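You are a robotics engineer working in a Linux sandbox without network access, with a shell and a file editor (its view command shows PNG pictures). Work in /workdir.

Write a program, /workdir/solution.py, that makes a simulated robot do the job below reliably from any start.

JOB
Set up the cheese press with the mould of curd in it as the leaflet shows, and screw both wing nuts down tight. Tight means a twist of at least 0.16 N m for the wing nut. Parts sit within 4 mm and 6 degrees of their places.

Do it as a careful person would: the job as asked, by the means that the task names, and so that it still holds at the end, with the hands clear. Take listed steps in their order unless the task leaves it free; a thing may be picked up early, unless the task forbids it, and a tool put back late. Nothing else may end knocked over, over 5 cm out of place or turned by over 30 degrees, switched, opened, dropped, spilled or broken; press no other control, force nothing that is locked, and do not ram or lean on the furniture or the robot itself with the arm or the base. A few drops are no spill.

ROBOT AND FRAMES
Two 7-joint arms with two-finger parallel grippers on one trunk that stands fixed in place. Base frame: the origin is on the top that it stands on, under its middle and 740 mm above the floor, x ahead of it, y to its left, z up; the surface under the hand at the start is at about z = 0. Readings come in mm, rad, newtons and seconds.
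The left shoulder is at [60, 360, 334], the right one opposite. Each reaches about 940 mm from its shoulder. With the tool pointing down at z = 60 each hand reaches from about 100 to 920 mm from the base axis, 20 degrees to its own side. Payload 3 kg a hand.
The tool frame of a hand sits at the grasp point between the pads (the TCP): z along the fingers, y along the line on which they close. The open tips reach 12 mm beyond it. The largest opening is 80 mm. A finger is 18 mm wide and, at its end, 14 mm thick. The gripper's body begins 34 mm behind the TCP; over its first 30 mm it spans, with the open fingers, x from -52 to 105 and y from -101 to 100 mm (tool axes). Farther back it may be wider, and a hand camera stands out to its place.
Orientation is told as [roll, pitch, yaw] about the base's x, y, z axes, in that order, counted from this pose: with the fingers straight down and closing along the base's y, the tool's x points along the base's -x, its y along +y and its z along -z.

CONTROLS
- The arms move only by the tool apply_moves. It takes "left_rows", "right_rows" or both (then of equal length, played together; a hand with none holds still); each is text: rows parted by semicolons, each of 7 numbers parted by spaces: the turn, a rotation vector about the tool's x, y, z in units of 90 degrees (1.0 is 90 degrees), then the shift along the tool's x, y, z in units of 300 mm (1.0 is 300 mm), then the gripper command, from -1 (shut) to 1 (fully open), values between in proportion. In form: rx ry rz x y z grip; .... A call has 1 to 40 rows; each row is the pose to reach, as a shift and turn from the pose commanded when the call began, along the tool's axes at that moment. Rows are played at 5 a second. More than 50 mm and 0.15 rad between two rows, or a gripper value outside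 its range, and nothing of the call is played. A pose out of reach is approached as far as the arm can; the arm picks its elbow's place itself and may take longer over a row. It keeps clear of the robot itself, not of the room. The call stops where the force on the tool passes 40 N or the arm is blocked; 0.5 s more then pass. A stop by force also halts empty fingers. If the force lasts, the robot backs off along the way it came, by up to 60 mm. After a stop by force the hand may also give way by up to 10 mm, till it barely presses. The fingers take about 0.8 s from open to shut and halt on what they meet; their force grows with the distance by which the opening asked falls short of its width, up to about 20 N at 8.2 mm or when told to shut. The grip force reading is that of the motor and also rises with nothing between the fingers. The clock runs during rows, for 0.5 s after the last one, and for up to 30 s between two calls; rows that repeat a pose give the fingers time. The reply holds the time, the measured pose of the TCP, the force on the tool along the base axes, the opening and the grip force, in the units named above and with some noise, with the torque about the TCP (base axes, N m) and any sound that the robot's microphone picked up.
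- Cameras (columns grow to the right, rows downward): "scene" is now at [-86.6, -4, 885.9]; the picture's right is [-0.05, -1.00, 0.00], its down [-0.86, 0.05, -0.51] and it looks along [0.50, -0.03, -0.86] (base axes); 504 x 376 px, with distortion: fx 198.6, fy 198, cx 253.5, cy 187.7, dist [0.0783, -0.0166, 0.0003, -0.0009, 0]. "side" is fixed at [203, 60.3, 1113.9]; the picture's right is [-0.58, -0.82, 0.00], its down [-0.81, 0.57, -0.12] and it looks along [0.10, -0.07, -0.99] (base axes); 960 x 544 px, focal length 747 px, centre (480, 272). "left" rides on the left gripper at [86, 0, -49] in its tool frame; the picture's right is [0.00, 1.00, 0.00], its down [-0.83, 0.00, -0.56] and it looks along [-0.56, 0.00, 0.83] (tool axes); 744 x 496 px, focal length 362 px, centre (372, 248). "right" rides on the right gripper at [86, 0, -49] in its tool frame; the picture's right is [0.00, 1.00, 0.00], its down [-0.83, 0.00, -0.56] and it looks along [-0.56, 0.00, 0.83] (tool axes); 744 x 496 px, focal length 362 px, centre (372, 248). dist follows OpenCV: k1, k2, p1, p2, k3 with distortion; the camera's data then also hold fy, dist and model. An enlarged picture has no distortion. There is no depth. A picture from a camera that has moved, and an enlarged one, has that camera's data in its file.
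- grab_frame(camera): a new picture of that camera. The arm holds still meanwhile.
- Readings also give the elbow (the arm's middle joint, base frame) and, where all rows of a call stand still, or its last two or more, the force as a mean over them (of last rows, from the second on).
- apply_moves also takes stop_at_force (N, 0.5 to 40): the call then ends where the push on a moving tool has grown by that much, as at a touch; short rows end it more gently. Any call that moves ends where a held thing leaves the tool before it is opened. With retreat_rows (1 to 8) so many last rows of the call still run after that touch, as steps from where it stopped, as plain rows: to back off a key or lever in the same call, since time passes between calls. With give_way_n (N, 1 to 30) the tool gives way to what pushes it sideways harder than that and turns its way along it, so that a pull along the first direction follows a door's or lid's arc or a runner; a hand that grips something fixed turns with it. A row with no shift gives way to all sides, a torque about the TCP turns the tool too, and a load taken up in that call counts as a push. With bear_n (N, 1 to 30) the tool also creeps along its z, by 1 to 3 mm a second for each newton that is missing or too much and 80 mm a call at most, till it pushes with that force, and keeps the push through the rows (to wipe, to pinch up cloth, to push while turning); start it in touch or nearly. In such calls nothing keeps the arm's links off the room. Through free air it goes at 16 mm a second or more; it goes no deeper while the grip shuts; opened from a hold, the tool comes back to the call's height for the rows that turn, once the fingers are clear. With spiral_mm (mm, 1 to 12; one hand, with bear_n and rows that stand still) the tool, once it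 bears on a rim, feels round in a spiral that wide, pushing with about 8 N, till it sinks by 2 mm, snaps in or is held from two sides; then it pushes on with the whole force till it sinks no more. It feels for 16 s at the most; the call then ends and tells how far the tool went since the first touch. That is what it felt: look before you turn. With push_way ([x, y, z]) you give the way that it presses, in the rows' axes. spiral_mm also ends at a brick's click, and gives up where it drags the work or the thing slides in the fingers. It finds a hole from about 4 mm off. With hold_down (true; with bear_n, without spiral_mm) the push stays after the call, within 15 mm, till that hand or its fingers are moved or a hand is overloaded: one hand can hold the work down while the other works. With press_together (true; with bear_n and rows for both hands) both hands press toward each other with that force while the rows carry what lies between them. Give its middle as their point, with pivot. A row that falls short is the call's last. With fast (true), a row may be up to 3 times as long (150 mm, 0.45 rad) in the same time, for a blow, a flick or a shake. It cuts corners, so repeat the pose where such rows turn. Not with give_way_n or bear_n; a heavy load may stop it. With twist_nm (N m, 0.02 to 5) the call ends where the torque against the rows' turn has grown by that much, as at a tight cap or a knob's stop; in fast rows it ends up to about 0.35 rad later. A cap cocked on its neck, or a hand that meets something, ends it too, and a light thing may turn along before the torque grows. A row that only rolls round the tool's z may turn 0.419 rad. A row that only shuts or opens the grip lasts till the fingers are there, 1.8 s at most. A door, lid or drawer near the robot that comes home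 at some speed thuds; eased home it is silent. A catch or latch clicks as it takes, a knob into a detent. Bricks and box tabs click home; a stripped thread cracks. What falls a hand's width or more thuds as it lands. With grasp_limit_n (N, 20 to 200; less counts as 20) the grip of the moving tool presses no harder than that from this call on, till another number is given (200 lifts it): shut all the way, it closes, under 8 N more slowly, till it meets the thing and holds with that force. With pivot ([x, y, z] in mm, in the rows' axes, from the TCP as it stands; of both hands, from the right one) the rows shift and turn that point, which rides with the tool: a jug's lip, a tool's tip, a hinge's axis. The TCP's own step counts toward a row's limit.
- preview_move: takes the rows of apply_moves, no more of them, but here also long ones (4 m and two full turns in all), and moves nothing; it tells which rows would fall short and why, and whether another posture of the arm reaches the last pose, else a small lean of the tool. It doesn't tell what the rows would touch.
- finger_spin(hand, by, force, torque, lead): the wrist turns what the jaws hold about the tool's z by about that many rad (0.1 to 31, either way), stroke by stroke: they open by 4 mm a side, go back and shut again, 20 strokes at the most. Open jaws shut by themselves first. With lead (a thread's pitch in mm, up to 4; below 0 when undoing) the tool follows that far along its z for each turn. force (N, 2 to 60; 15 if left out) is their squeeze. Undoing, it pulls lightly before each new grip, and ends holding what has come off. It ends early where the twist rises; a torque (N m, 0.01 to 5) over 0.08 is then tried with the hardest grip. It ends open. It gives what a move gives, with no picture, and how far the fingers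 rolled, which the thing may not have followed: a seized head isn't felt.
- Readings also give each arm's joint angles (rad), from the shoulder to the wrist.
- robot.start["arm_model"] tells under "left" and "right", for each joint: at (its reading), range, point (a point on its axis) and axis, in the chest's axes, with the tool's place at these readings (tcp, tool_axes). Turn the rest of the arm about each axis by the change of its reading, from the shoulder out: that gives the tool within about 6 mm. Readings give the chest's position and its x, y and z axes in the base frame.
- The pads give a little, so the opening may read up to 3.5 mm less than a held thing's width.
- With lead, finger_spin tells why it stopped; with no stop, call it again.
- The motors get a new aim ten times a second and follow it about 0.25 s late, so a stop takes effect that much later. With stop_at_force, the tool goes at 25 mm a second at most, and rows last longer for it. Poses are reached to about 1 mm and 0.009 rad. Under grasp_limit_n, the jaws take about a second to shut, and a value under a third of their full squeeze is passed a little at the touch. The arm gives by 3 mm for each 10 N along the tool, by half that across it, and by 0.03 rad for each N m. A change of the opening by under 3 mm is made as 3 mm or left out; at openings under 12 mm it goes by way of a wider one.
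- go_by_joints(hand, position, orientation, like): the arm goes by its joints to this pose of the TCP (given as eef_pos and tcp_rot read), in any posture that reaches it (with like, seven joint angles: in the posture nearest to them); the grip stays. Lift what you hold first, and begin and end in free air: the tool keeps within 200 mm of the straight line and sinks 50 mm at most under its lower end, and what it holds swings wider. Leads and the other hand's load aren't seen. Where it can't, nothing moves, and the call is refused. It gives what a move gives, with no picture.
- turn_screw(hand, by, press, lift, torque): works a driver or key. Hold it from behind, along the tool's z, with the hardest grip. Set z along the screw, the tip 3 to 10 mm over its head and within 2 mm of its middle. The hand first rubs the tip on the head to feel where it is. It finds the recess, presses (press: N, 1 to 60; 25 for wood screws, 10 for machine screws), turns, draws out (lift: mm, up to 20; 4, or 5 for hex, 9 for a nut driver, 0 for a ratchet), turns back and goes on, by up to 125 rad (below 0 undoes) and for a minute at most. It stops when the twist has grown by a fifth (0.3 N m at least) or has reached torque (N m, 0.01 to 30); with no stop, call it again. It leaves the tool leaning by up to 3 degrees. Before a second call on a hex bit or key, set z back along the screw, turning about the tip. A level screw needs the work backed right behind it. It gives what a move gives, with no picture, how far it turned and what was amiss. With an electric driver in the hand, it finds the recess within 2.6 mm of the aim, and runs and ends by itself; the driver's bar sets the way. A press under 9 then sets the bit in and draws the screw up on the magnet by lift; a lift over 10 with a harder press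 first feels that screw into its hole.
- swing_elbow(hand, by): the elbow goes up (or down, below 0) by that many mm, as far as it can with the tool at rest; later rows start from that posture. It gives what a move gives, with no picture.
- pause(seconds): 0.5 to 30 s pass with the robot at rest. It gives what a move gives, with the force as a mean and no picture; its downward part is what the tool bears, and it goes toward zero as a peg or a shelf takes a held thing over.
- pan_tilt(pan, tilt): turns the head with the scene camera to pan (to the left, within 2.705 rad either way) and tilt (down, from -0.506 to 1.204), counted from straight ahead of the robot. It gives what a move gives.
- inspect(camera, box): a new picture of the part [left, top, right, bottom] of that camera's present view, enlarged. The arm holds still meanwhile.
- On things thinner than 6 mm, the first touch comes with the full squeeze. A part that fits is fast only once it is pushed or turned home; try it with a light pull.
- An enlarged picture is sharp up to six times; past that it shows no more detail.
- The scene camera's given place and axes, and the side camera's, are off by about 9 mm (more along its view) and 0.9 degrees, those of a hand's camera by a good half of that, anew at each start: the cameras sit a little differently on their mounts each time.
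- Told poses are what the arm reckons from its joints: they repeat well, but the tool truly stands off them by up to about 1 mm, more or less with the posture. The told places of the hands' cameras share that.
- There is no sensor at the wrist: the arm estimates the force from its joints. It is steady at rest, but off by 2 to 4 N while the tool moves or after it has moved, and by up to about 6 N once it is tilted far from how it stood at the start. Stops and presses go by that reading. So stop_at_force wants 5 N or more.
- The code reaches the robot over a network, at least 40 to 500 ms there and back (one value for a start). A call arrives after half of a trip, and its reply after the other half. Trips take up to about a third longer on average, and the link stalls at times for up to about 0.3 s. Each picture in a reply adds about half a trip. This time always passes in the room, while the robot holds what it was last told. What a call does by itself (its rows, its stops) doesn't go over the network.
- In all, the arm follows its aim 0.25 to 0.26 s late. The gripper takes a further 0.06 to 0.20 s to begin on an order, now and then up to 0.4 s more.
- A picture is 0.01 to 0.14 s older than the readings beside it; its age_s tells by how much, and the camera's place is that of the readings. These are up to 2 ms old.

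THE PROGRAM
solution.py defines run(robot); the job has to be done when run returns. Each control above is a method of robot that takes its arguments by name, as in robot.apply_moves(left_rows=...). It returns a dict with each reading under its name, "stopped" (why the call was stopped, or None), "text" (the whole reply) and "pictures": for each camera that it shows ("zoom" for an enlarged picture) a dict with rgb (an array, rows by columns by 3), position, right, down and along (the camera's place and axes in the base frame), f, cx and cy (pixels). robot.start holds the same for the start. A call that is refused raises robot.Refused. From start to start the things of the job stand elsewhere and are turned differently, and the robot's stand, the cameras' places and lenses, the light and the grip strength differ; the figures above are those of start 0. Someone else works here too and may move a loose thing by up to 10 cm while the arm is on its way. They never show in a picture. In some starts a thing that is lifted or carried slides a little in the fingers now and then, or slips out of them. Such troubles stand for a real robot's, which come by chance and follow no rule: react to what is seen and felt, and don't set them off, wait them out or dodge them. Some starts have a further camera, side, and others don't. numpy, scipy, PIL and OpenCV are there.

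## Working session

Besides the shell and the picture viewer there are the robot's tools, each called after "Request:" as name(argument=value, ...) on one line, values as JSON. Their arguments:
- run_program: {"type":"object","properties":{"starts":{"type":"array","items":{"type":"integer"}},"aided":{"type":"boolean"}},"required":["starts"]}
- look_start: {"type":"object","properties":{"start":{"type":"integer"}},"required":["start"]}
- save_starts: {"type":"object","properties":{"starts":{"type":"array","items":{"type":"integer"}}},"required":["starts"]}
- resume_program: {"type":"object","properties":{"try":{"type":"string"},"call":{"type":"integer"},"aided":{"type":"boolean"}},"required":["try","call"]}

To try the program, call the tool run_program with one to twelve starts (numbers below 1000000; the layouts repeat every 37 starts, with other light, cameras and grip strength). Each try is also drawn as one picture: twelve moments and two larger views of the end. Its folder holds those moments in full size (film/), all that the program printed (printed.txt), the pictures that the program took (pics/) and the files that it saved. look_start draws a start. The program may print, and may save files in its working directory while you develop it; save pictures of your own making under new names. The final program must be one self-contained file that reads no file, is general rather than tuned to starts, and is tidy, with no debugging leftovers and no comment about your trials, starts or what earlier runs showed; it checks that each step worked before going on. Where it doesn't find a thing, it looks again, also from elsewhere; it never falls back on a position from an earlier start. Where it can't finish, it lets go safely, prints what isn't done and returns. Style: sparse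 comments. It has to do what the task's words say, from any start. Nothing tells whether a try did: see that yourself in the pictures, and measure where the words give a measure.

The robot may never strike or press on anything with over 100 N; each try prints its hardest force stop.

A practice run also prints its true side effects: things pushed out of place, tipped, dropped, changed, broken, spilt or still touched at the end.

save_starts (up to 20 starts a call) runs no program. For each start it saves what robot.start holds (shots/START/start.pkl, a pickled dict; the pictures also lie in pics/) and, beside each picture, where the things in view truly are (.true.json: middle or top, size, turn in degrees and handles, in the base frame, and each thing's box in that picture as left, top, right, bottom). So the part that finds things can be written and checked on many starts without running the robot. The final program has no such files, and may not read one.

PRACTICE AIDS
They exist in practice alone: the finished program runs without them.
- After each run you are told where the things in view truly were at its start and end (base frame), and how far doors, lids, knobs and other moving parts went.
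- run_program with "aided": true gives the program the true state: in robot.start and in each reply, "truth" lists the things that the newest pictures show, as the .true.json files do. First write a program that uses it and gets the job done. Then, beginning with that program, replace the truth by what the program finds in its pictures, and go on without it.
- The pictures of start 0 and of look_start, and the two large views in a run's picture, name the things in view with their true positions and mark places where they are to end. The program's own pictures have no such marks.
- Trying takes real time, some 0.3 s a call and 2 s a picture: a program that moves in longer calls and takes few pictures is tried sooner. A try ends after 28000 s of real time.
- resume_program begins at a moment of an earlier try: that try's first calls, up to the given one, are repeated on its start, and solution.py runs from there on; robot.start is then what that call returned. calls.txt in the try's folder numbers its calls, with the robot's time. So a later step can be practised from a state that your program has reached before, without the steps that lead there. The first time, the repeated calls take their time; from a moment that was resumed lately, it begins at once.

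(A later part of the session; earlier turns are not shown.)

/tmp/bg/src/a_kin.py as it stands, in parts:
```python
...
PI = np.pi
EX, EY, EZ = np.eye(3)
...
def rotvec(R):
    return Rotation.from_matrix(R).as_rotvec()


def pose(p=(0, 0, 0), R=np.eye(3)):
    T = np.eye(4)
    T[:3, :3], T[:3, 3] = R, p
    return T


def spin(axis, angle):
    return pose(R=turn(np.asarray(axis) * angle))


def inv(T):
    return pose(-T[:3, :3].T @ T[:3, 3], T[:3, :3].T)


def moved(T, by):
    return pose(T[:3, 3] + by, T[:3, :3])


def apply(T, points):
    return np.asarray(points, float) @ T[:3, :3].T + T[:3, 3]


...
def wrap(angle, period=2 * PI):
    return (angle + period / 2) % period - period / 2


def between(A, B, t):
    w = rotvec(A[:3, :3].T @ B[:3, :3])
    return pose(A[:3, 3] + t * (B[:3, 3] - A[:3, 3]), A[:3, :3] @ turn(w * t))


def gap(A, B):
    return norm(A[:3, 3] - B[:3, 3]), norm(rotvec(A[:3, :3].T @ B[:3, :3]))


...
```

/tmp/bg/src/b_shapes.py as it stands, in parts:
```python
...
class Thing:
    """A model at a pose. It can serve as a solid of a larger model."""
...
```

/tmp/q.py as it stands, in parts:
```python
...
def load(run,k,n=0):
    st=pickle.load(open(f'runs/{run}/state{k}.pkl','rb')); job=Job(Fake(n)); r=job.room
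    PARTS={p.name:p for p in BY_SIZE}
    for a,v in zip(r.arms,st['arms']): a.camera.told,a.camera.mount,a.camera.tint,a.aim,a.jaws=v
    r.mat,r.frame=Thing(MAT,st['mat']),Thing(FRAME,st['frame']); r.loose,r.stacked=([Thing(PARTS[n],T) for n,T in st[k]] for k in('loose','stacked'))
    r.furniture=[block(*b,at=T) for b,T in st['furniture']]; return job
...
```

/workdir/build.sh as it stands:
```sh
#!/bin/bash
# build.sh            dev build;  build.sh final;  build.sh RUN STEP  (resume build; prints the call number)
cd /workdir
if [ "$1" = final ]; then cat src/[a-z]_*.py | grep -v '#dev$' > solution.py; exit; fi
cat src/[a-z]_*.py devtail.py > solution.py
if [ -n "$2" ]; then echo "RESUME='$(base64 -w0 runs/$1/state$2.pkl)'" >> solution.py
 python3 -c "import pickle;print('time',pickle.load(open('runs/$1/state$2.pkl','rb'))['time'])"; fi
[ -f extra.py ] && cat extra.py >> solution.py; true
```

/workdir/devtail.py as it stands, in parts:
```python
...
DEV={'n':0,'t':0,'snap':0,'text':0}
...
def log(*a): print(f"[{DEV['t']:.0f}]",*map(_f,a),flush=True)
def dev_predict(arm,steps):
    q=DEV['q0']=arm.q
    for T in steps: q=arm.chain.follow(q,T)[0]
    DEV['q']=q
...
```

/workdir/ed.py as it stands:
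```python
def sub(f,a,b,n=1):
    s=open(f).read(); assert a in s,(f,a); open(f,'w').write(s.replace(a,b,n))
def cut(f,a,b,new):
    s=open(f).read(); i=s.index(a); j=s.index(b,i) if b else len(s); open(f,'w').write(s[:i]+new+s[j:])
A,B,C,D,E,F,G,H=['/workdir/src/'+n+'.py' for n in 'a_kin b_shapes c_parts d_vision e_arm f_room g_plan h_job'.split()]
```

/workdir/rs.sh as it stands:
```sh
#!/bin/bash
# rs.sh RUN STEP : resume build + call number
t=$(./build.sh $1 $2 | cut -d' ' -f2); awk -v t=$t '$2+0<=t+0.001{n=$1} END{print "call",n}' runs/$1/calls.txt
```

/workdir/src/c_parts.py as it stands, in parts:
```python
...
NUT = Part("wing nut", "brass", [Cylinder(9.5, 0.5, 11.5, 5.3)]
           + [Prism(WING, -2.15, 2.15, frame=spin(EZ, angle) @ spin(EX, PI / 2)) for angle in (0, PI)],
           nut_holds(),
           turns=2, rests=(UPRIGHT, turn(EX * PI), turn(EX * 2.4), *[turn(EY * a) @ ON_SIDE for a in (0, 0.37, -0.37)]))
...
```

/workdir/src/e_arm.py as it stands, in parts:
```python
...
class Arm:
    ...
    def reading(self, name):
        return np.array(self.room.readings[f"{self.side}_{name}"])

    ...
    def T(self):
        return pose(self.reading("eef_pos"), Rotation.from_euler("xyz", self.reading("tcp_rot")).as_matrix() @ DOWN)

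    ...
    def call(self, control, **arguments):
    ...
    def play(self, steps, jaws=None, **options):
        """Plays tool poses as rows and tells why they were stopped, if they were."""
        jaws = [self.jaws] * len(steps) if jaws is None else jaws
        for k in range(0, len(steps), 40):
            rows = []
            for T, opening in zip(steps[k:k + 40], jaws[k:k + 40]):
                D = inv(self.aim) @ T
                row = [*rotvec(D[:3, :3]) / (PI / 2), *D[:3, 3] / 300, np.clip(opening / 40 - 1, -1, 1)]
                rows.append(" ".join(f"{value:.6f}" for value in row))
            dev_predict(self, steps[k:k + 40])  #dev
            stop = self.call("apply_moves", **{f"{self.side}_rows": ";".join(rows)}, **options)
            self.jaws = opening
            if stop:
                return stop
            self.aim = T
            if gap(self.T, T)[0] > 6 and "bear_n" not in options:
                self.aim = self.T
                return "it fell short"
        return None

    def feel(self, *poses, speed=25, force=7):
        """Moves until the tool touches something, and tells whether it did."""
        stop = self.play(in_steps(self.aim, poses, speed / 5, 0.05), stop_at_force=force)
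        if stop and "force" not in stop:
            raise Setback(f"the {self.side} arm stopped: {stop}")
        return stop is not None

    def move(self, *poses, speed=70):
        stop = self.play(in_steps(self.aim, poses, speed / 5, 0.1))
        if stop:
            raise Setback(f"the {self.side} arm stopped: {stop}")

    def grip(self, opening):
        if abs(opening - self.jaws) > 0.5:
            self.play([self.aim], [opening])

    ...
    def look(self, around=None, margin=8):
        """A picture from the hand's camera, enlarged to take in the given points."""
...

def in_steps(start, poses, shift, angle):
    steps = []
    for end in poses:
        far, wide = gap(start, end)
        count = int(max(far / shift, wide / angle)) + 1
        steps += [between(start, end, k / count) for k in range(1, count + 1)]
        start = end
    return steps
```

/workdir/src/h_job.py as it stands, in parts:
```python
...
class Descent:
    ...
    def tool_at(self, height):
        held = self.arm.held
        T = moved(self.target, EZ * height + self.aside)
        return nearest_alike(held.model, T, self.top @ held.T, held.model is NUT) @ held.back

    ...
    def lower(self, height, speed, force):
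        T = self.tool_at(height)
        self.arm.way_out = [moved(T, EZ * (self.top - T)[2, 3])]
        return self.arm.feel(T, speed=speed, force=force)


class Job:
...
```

```bash
cd /workdir
python3 - <<'EOF'
from ed import *
cut(E,"            dev_predict(self","    def feel(",'''            dev_predict(self, steps[k:k + 40])  #dev
            before = self.aim
            stop = self.call("apply_moves", **{f"{self.side}_rows": ";".join(rows)}, **options)
            self.jaws = opening
            if stop and "on the row's line" in stop:
                self.aim = nearest_on([before, *steps[k:k + 40]], self.T)
            if stop:
                return stop
            self.aim = T
            if "bear_n" in options:
                self.aim = T @ pose(EZ * (inv(T) @ self.T)[2, 3])
            elif gap(self.T, T)[0] > 6:
                return "it fell short"
        return None

''')
sub(E,"def in_steps(",'''def nearest_on(poses, T):
    """The pose on a path that is nearest to a given one."""
    options = []
    for A, B in zip(poses, poses[1:]):
        way = (B - A)[:3, 3]
        options.append(between(A, B, np.clip((T - A)[:3, 3] @ way / (way @ way + 1e-9), 0, 1)))
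    return min(options, key=lambda option: gap(option, T) @ np.array([1, 50]))


def in_steps(''')
EOF
grep -h "stopped" runs/0*/printed.txt | cut -c1-250 | sed -E 's/[0-9]+/N/g' | sort | uniq -c | sort -rn | head -12; grep -h "short" runs/0*/printed.txt | cut -c1-330 | sed -E 's/[0-9]+/N/g' | sort | uniq -c | sort -rn | head -5
cat > extra.py <<'EOF'

def show(arm,tag,reply=None):
    r=arm.room
    log(tag,'z',apply(r.frame.back,arm.T[:3,3])[2],'F',arm.reading('wrist_force'),'Mz',arm.reading('wrist_torque')[2],'open',arm.opening,arm.reading('grip_force'))
def about(T,a,dz=0): return moved(T@spin(EZ,a),-EZ*dz)
def start_nut(job,arm,seat,d):
    arm.move(d.tool_at(seat.entry+4),speed=30)
    t=d.lower(seat.entry-10,6,5); show(arm,'touch'); T0=arm.aim
    def at(a,z): return about(T0,a,z)
    def angle(near): return wrap(rotvec((inv(T0)@arm.T)[:3,:3])[2]-near)+near
    s=arm.play([about(T0,a) for a in np.linspace(0,4.3,16)[1:]]+[about(T0,4.3)]*2,bear_n=4); show(arm,f'stroke {s} {angle(4.3):.2f}')
    wing=angle(4.3); arm.held=None; z=1
    arm.grip(64)
    arm.move(at(wing,z)); a=wing
    def back():
        a0=wing-1.14-PI
        arm.play([at(a,z)]+[at(b,z) for b in np.linspace(a,a0,13)[1:]]+[at(a0,z)],[64]*13+[27]); return a0
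    for k in range(9):
        a0=back()
        s=arm.play([at(b,z) for b in np.linspace(a0,a0+PI+.4,11)[1:]],twist_nm=.7)
        a=angle(a0+PI); wing=a+.74
        show(arm,f'{k} a {a-a0:.2f} {s and s[:60]} {arm.T[:3,3]-arm.aim[:3,3]}')
        if s: break
        a=a0+PI+.4; wing=a+.74
        z+=.75; arm.move(at(a,z))
    if seat.x<0:
      for k in range(5):
        a0=back()
        for b in np.arange(.4,PI+.41,PI/14):
            a=a0+b; arm.play([at(a-.11,z),at(a,z)]); show(arm,f'{k} {b:.2f} {angle(a)-a:.3f}')
            m=arm.reading('wrist_torque')[2]
            if abs(m)>.3:
                arm.grip(64); show(arm,'   released'); arm.play([at(a-.3,z)]*2+[at(a-.3,z)],[64,64,27]);  arm.play([at(a-.15,z)])
            if abs(m)>1: break
        wing=a+.74; z+=.5; arm.move(at(a,z))
        if abs(m)>1: break
    arm.grip(64)
    arm.move(moved(arm.aim,EZ*40)); arm.look()
    job.room.stacked.append(Thing(NUT,moved(seat.T,EZ*2)))
Job.start_nut=start_nut
EOF
./rs.sh 032_start0 13
```

```text
      4     raise Setback(f"the {self.side} arm stopped: {stop}")
      3 {'stopped': None, 'time': N.N, 'head pan, tilt': [-N.N, N.N], 'fingers rolled': N.N, 'strokes': N}
      3 STOP stopped in row N (right hand): the force on the tool changed by as much as was asked; the commanded pose now l
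      2 stopped in row N (left hand): the force on the tool changed by as much as was asked; the commanded pose now lies on the row's line, as far along as the tool got
      2 STOP stopped in row N (left hand): the force on the tool passed its limit at N N (the readings are from after the stop); the commanded pose is now the measured one
      2 <run_path>.Setback: the left arm stopped: stopped in row N (left hand): the arm was blocked (hand on something outside); the commanded pose is now the measured one
      1 {'stopped': None, 'text': 'every row is in reach', 'every row is in reach': '', 'truth': [{'name': 'cheese press frame', 'centre': [N.N, -N.N, N.N], 'size': [N.N, N.N, N.N], 'yaw': -N.N, 'tilt': N, 'foot_top_z': [N.N, N.N]}, {'name': 'w
      1 move left t N.N [N.N, N.N, N.N] [N.N, N.N, N.N] F [N.N, -N.N, N.N] op N.N N.N q [-N.N, -N.N, -N.N, -N.N, -N.N, N.N, -N.N] stopped in row N (left hand): the force on the tool changed by as much as was asked; the commanded pose 
      1 move left t N.N [N.N, N.N, N.N] [-N.N, N.N, N.N] F [N.N, -N.N, N.N] op N.N N.N q [-N.N, -N.N, -N.N, -N.N, -N.N, N.N, -N.N] stopped in row N (left hand): the force on the tool changed by as much as was asked; the commanded p
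      1 [N] ['fingers rolled: N.N', 'strokes: N'] ['stopped', 'text', 'time', 'chest position', 'chest axes', 'head pan, tilt', 'fingers rolled', 'strokes', 'pictures']
      1 [N] ['fingers rolled: N.N', 'strokes: N', 'stopped: the grip shut on nothing'] ['stopped', 'text', 'time', 'chest position', 'chest axes', 'head pan, tilt', 'fingers rolled', 'strokes', 'pictures']
      1 [N] ["left joints allow a turn about the tool's z of: [N.N, -N.N]", 'stopped in row N (left hand): the torque grew by the amount asked; the commanded pose is now the measured one']
      1 right hand would fall short: row N (row N: the arm would meet the robot's body; short by N.N mm and N.N rad; another posture of the arm reaches the last pose)
      1 <run_path>.Setback: the right arm stopped: it fell short
      1 (N, N, N) right hand would fall short: row N, N, N, N, N, N, N, N, N, N, N, N, N, N, N, N, N, N, N, N, N, N, N, N, N (row N: the arm would meet the other arm; short by N.N mm and N.N rad; no clear posture reaches the last pose from here; it does with the tool turned by [-N.N, N.N, N.N] rad about t
      1 (-N.N, N.N, N) right hand would fall short: row N, N, N, N, N, N, N, N, N, N, N, N, N, N, N, N, N, N, N, N, N, N, N, N, N, N, N, N, N, N, N, N, N (row N: the arm would meet the robot's body; short by N.N mm and N.N rad; no clear posture reaches the last pose from here)
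      1 (-N.N, N, -N.N) right hand would fall short: row N, N, N, N, N, N, N, N, N, N, N, N, N, N, N, N, N, N, N, N, N, N, N, N, N, N, N, N, N, N, N, N, N (row N: the arm would meet the robot's body; short by N.N mm and N.N rad; no clear posture reaches the last pose from here)
call 536
```

Request:
resume_program(try="032_start0", call=536)

```text
start 0: the program crashed; ended at 855 s after 84 calls; force stops 0; side effects: press nut1 is still touched; picture: runs/034_start0/film.png
truly, at the start (base frame, mm): cheese press frame middle [318.0, 40.0, 135.0], turned -90.0 degrees; whey dish middle [305.0, 325.0, 24.0], turned -90.0 degrees; drain plate middle [462.0, 325.0, 23.0], turned -90.0 degrees; mould of curd middle [472.0, -225.0, 55.0], turned -90.0 degrees; round follower middle [285.0, -220.0, 26.0], turned -90.0 degrees; pusher block middle [442.0, -374.0, 40.0], turned 29.0 degrees; wooden press bar middle [380.0, 208.0, 31.0], turned 0.0 degrees; metal top bar middle [380.0, -128.0, 26.0], turned 0.0 degrees; thick washer middle [260.0, -320.0, 24.0], turned -90.0 degrees; thick washer middle [366.0, -320.0, 24.0], turned -90.0 degrees; pressure spring middle [194.0, 180.0, 16.0], turned -24.0 degrees; thick washer middle [313.0, -320.0, 24.0], turned -90.0 degrees; thick washer middle [419.0, -320.0, 24.0], turned -90.0 degrees; pressure spring middle [336.0, 449.0, 28.0], turned -32.0 degrees; wing nut middle [420.0, 427.0, 24.0], turned -90.0 degrees; wing nut middle [490.0, 427.0, 24.0], turned -90.0 degrees
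truly, at the end (base frame, mm): cheese press frame middle [297.0, 40.0, 135.0], turned -102.0 degrees; whey dish middle [297.0, 41.0, 55.0], turned -115.0 degrees; drain plate middle [297.0, 41.0, 59.0], turned -102.0 degrees; mould of curd middle [297.0, 42.0, 98.0], turned -132.0 degrees; round follower middle [297.0, 43.0, 125.0], turned -28.0 degrees; pusher block middle [296.0, 43.0, 148.0], turned 169.0 degrees; wooden press bar middle [297.0, 39.0, 185.0], turned -102.0 degrees; metal top bar middle [297.0, 41.0, 237.0], turned 77.0 degrees; thick washer middle [277.0, -53.0, 244.0], turned -29.0 degrees; thick washer middle [277.0, -52.0, 197.0], turned -125.0 degrees; pressure spring middle [318.0, 133.0, 217.0], turned -30.0 degrees; thick washer middle [318.0, 133.0, 244.0], turned -177.0 degrees; thick washer middle [318.0, 133.0, 197.0], turned -126.0 degrees; pressure spring middle [277.0, -52.0, 217.0], turned 145.0 degrees; wing nut middle [318.0, 133.0, 262.0], turned -102.0 degrees; wing nut middle [306.0, -11.0, 297.0], turned -75.0 degrees
Mz -0.04 open 49.50 20.3
[764] 0 a 3.55 None [-0.46  0.29 -1.  ] z 263.40 F [ 2.1 -0.2  2.4] Mz -0.15 open 27.70 0.0
[772] 1 a 3.55 None [-0.26  0.19 -0.75] z 262.91 F [ 1.9  0.2 -0.5] Mz 0.09 open 27.10 0.8
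[780] 2 a 3.55 None [-0.26  0.09 -0.6 ] z 262.31 F [ 1.2  1.2 -0.9] Mz 0.08 open 27.10 0.5
[788] 3 a 3.54 None [-0.36  0.39 -1.05] z 261.11 F [ 0.7 -0.2 -0.2] Mz 0.00 open 27.10 0.4
[796] 4 a 3.54 None [-0.06  0.39 -0.4 ] z 261.01 F [ 0.8 -0.1  0.7] Mz -0.08 open 27.10 0.3
[804] 5 a 3.55 None [-0.36  0.09 -1.05] z 259.61 F [ 1.7  0.  -0.5] Mz 0.14 open 27.10 0.9
[812] 6 a 3.55 None [-0.26  0.19 -0.8 ] z 259.11 F [ 0.2 -1.1  0.2] Mz -0.06 open 27.10 0.8
[820] 7 a 3.55 None [-0.16  0.19 -1.35] z 257.81 F [ 0.  -0.2 -0.2] Mz 0.16 open 27.40 0.6
[827]   stop apply_moves the torque grew by the amount asked; the commanded [ 1.8 -0.2  1.3] [-1.   -0.59  0.29 -2.79  0.2   2.21  1.67]
[827] 8 a 2.52 stopped in row 9 (left hand): the torque grew by the amount  [0. 0. 0.] z 257.20 F [ 1.8 -0.2  1.3] Mz -0.10 open 27.10 0.1
[829] === STEP 14 wing nut
[834]   posture left [-0.53  0.15  0.64 -2.62 -0.26  2.74  0.35] got [-0.44  0.14  0.56 -2.62 -0.24  2.74  0.34]
[834]   s10 locate 0.64/95 0.60
[836]   s11 locate 0.63/101 0.59
[838]   s12 locate 0.65/101 0.61
[839]   drift left [-0.5   0.12  0.53 -2.64 -0.18  2.75  0.2 ] -> [-0.43  0.14  0.55 -2.62 -0.22  2.75  0.32] got [-0.5   0.14  0.62 -2.62 -0.24  2.74  0.34]
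[842]   s13 locate 0.64/93 0.60
[844] pick wing nut left [490.8 427.5  24.5] tilt 0.00 pitch 0.00
[846] opening 49.50 49.50
[850]   s14 hold 0.55/87 0.55 [-0.25  0.58 -0.2   0.61  0.01 -0.1 ]
[854]   s15 press 0.12/672 [-1.   -0.87 -0.    0.   -0.   -0.42]
Traceback (most recent call last):
  File "solution.py", line 1944, in run
    dev_job(robot).run()  #dev
    ~~~~~~~~~~~~~~~~~~^^
  File "solution.py", line 1940, in run
    self.do_step(index)
    ~~~~~~~~~~~~^^^^^^^
  File "solution.py", line 1926, in do_step
    return self.install(way.arm, seat)
           ~~~~~~~~~~~~^^^^^^^^^^^^^^^
  File "solution.py", line 1886, in install
    self.track_press(arm.look())
    ~~~~~~~~~~~~~~~~^^^^^^^^^^^^
  File "solution.py", line 1840, in track_press
    raise Setback("the press isn't where it was")
<run_path>.Setback: the press isn't where it was
```

```bash
cd /workdir; python3 - <<'EOF'
from ed import *
f='extra.py'
sub(f,"for k in range(9):","for k in range(8):")
cut(f,"    if seat.x<0:","    arm.grip(64)\n    arm.move(moved","""    if 1:
      for k in range(2):
        a0=back()
        for b in np.arange(.4,PI+.41,PI/30):
            a=a0+b; arm.play([at(a-.05,z),at(a,z)]); show(arm,f'{k} {b:.2f} {angle(a)-a:.3f}')
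            m=arm.reading('wrist_torque')[2]
            if abs(m)>.22:
                arm.grip(64); show(arm,'   released'); arm.play([at(a-.15,z)]*2+[at(a-.15,z)],[64,64,27]);  arm.play([at(a-.05,z)])
                DEV['n']+=1
            if DEV['n']>6: break
        wing=a+.74
        if DEV['n']>6: break
""")
sub(f,"    job.room.stacked.append(Thing(NUT,moved(seat.T,EZ*2)))","    raise SystemExit")
sub(f,"show(arm,f'{k} a {a-a0:.2f} {s and s[:60]} {arm.T[:3,3]-arm.aim[:3,3]}')","pass")
EOF
./rs.sh 032_start0 13
```

```text
call 536
```

Request:
resume_program(try="032_start0", call=536)

```text
start 0: the program ran to its end; ended at 886 s after 110 calls; force stops 0; side effects: none; picture: runs/035_start0/film.png
truly, at the start (base frame, mm): cheese press frame middle [318.0, 40.0, 135.0], turned -90.0 degrees; whey dish middle [305.0, 325.0, 24.0], turned -90.0 degrees; drain plate middle [462.0, 325.0, 23.0], turned -90.0 degrees; mould of curd middle [472.0, -225.0, 55.0], turned -90.0 degrees; round follower middle [285.0, -220.0, 26.0], turned -90.0 degrees; pusher block middle [442.0, -374.0, 40.0], turned 29.0 degrees; wooden press bar middle [380.0, 208.0, 31.0], turned 0.0 degrees; metal top bar middle [380.0, -128.0, 26.0], turned 0.0 degrees; thick washer middle [260.0, -320.0, 24.0], turned -90.0 degrees; thick washer middle [366.0, -320.0, 24.0], turned -90.0 degrees; pressure spring middle [194.0, 180.0, 16.0], turned -24.0 degrees; thick washer middle [313.0, -320.0, 24.0], turned -90.0 degrees; thick washer middle [419.0, -320.0, 24.0], turned -90.0 degrees; pressure spring middle [336.0, 449.0, 28.0], turned -32.0 degrees; wing nut middle [420.0, 427.0, 24.0], turned -90.0 degrees; wing nut middle [490.0, 427.0, 24.0],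 turned -90.0 degrees
truly, at the end (base frame, mm): cheese press frame middle [275.0, 48.0, 135.0], turned -116.0 degrees; whey dish middle [275.0, 49.0, 55.0], turned -128.0 degrees; drain plate middle [274.0, 51.0, 59.0], turned -116.0 degrees; mould of curd middle [274.0, 52.0, 98.0], turned -147.0 degrees; round follower middle [274.0, 53.0, 125.0], turned -43.0 degrees; pusher block middle [274.0, 53.0, 148.0], turned 155.0 degrees; wooden press bar middle [274.0, 48.0, 185.0], turned -116.0 degrees; metal top bar middle [275.0, 49.0, 237.0], turned 64.0 degrees; thick washer middle [233.0, -37.0, 244.0], turned -42.0 degrees; thick washer middle [233.0, -37.0, 197.0], turned -138.0 degrees; pressure spring middle [316.0, 134.0, 217.0], turned -43.0 degrees; thick washer middle [316.0, 135.0, 244.0], turned 170.0 degrees; thick washer middle [316.0, 135.0, 197.0], turned -140.0 degrees; wing nut middle [316.0, 134.0, 262.0], turned -25.0 degrees; wing nut middle [490.0, 427.0, 24.0], turned -90.0 degrees; work board middle [380.0, 40.0, 11.0], turned -90.0 degrees
.50 20.5
[757]   drift left [ 0.25 -0.94 -0.93 -2.72 -0.76  1.92 -1.67] -> [-0.57 -0.59 -0.14 -2.78 -0.1   2.19  2.09] got [-0.64 -0.58 -0.08 -2.78 -0.06  2.2   2.06]
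[757] stroke None 4.31 z 265.70 F [-2.9 -4.   3.6] Mz 0.04 open 49.50 20.6
[828] 0 0.40 -0.000 z 258.31 F [3.  0.3 1.8] Mz -0.13 open 26.70 0.0
[829] 0 0.50 -0.002 z 258.31 F [ 1.4  0.3 -0.2] Mz -0.22 open 27.10 1.2
[830] 0 0.61 0.002 z 258.31 F [ 2.5 -0.4  0.2] Mz -0.11 open 27.10 0.6
[831] 0 0.71 -0.001 z 258.31 F [ 2.6 -1.  -0.6] Mz -0.10 open 27.10 0.2
[832] 0 0.82 -0.000 z 258.31 F [ 1.9 -2.2  0.3] Mz -0.12 open 27.10 0.5
[833] 0 0.92 -0.002 z 258.11 F [ 0.6 -1.2 -1.7] Mz 0.12 open 27.10 0.1
[834] 0 1.03 0.000 z 258.11 F [ 2.1 -0.2 -1.2] Mz 0.15 open 27.10 0.2
[835] 0 1.13 -0.000 z 258.11 F [ 3.2  0.2 -0.4] Mz 0.04 open 27.10 0.6
[836] 0 1.24 0.002 z 258.11 F [1.5 0.6 0.3] Mz -0.08 open 27.10 0.4
[837] 0 1.34 -0.002 z 258.11 F [ 1.  -1.4  0.2] Mz -0.09 open 27.10 0.6
[838] 0 1.45 -0.004 z 258.11 F [ 2.1  0.3 -0.4] Mz -0.23 open 27.10 0.8
[839]    released z 258.11 F [ 1.8  0.1 -0.5] Mz -0.26 open 64.00 0.1
[843] 0 1.55 0.001 z 258.91 F [1.3 0.1 0. ] Mz -0.07 open 27.40 1.0
[844] 0 1.66 -0.002 z 259.01 F [ 2.3 -1.6 -0.1] Mz -0.14 open 27.10 0.4
[845] 0 1.76 0.001 z 258.91 F [ 2.7 -0.9 -0.4] Mz -0.13 open 27.40 0.3
[846] 0 1.87 0.004 z 258.91 F [ 2.8 -0.3  0.6] Mz -0.09 open 27.40 0.4
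[847] 0 1.97 -0.000 z 258.91 F [ 1.4 -0.6  0.6] Mz -0.11 open 27.10 0.0
[848] 0 2.08 0.003 z 258.71 F [ 0.  -1.5  1.4] Mz -0.08 open 27.10 0.1
[849] 0 2.18 -0.005 z 258.91 F [ 2.1 -1.6  0.6] Mz 0.04 open 28.40 2.1
[850] 0 2.28 -0.009 z 258.81 F [ 2.3  1.8 -0.5] Mz 0.33 open 28.40 2.3
[851]    released z 258.81 F [ 1.7  1.6 -0.8] Mz 0.04 open 64.40 0.1
[855] 0 2.39 -0.006 z 258.61 F [2.  0.3 0.4] Mz 0.21 open 29.00 2.7
[856] 0 2.49 -0.021 z 258.61 F [ 5.7 -1.2 -0.3] Mz 0.67 open 31.00 6.8
[857]    released z 258.41 F [ 3.3 -0.3  0.4] Mz -0.10 open 64.00 0.0
[861] 0 2.60 -0.022 z 259.11 F [ 4.2 -8.8 -1.2] Mz 0.71 open 33.30 12.3
[863]    released z 258.91 F [ 1.6 -0.1 -1.3] Mz -0.01 open 64.40 0.1
[867] 0 2.70 -0.022 z 258.81 F [ 0.  -7.1 -0.4] Mz 0.67 open 27.70 19.4
[868]    released z 258.71 F [1.5 1.7 0.2] Mz -0.03 open 64.00 0.0
[872] 0 2.81 -0.019 z 259.31 F [ 0.1 -8.6  0.7] Mz 0.50 open 31.00 7.9
[874]    released z 259.11 F [ 1.4 -0.4  0.7] Mz -0.08 open 64.00 0.1
[878] 0 2.91 -0.019 z 259.20 F [-3.1 -5.3  1.7] Mz 0.64 open 29.40 17.7
[880]    released z 259.10 F [ 2.5  0.2 -1. ] Mz 0.01 open 63.40 0.0
```

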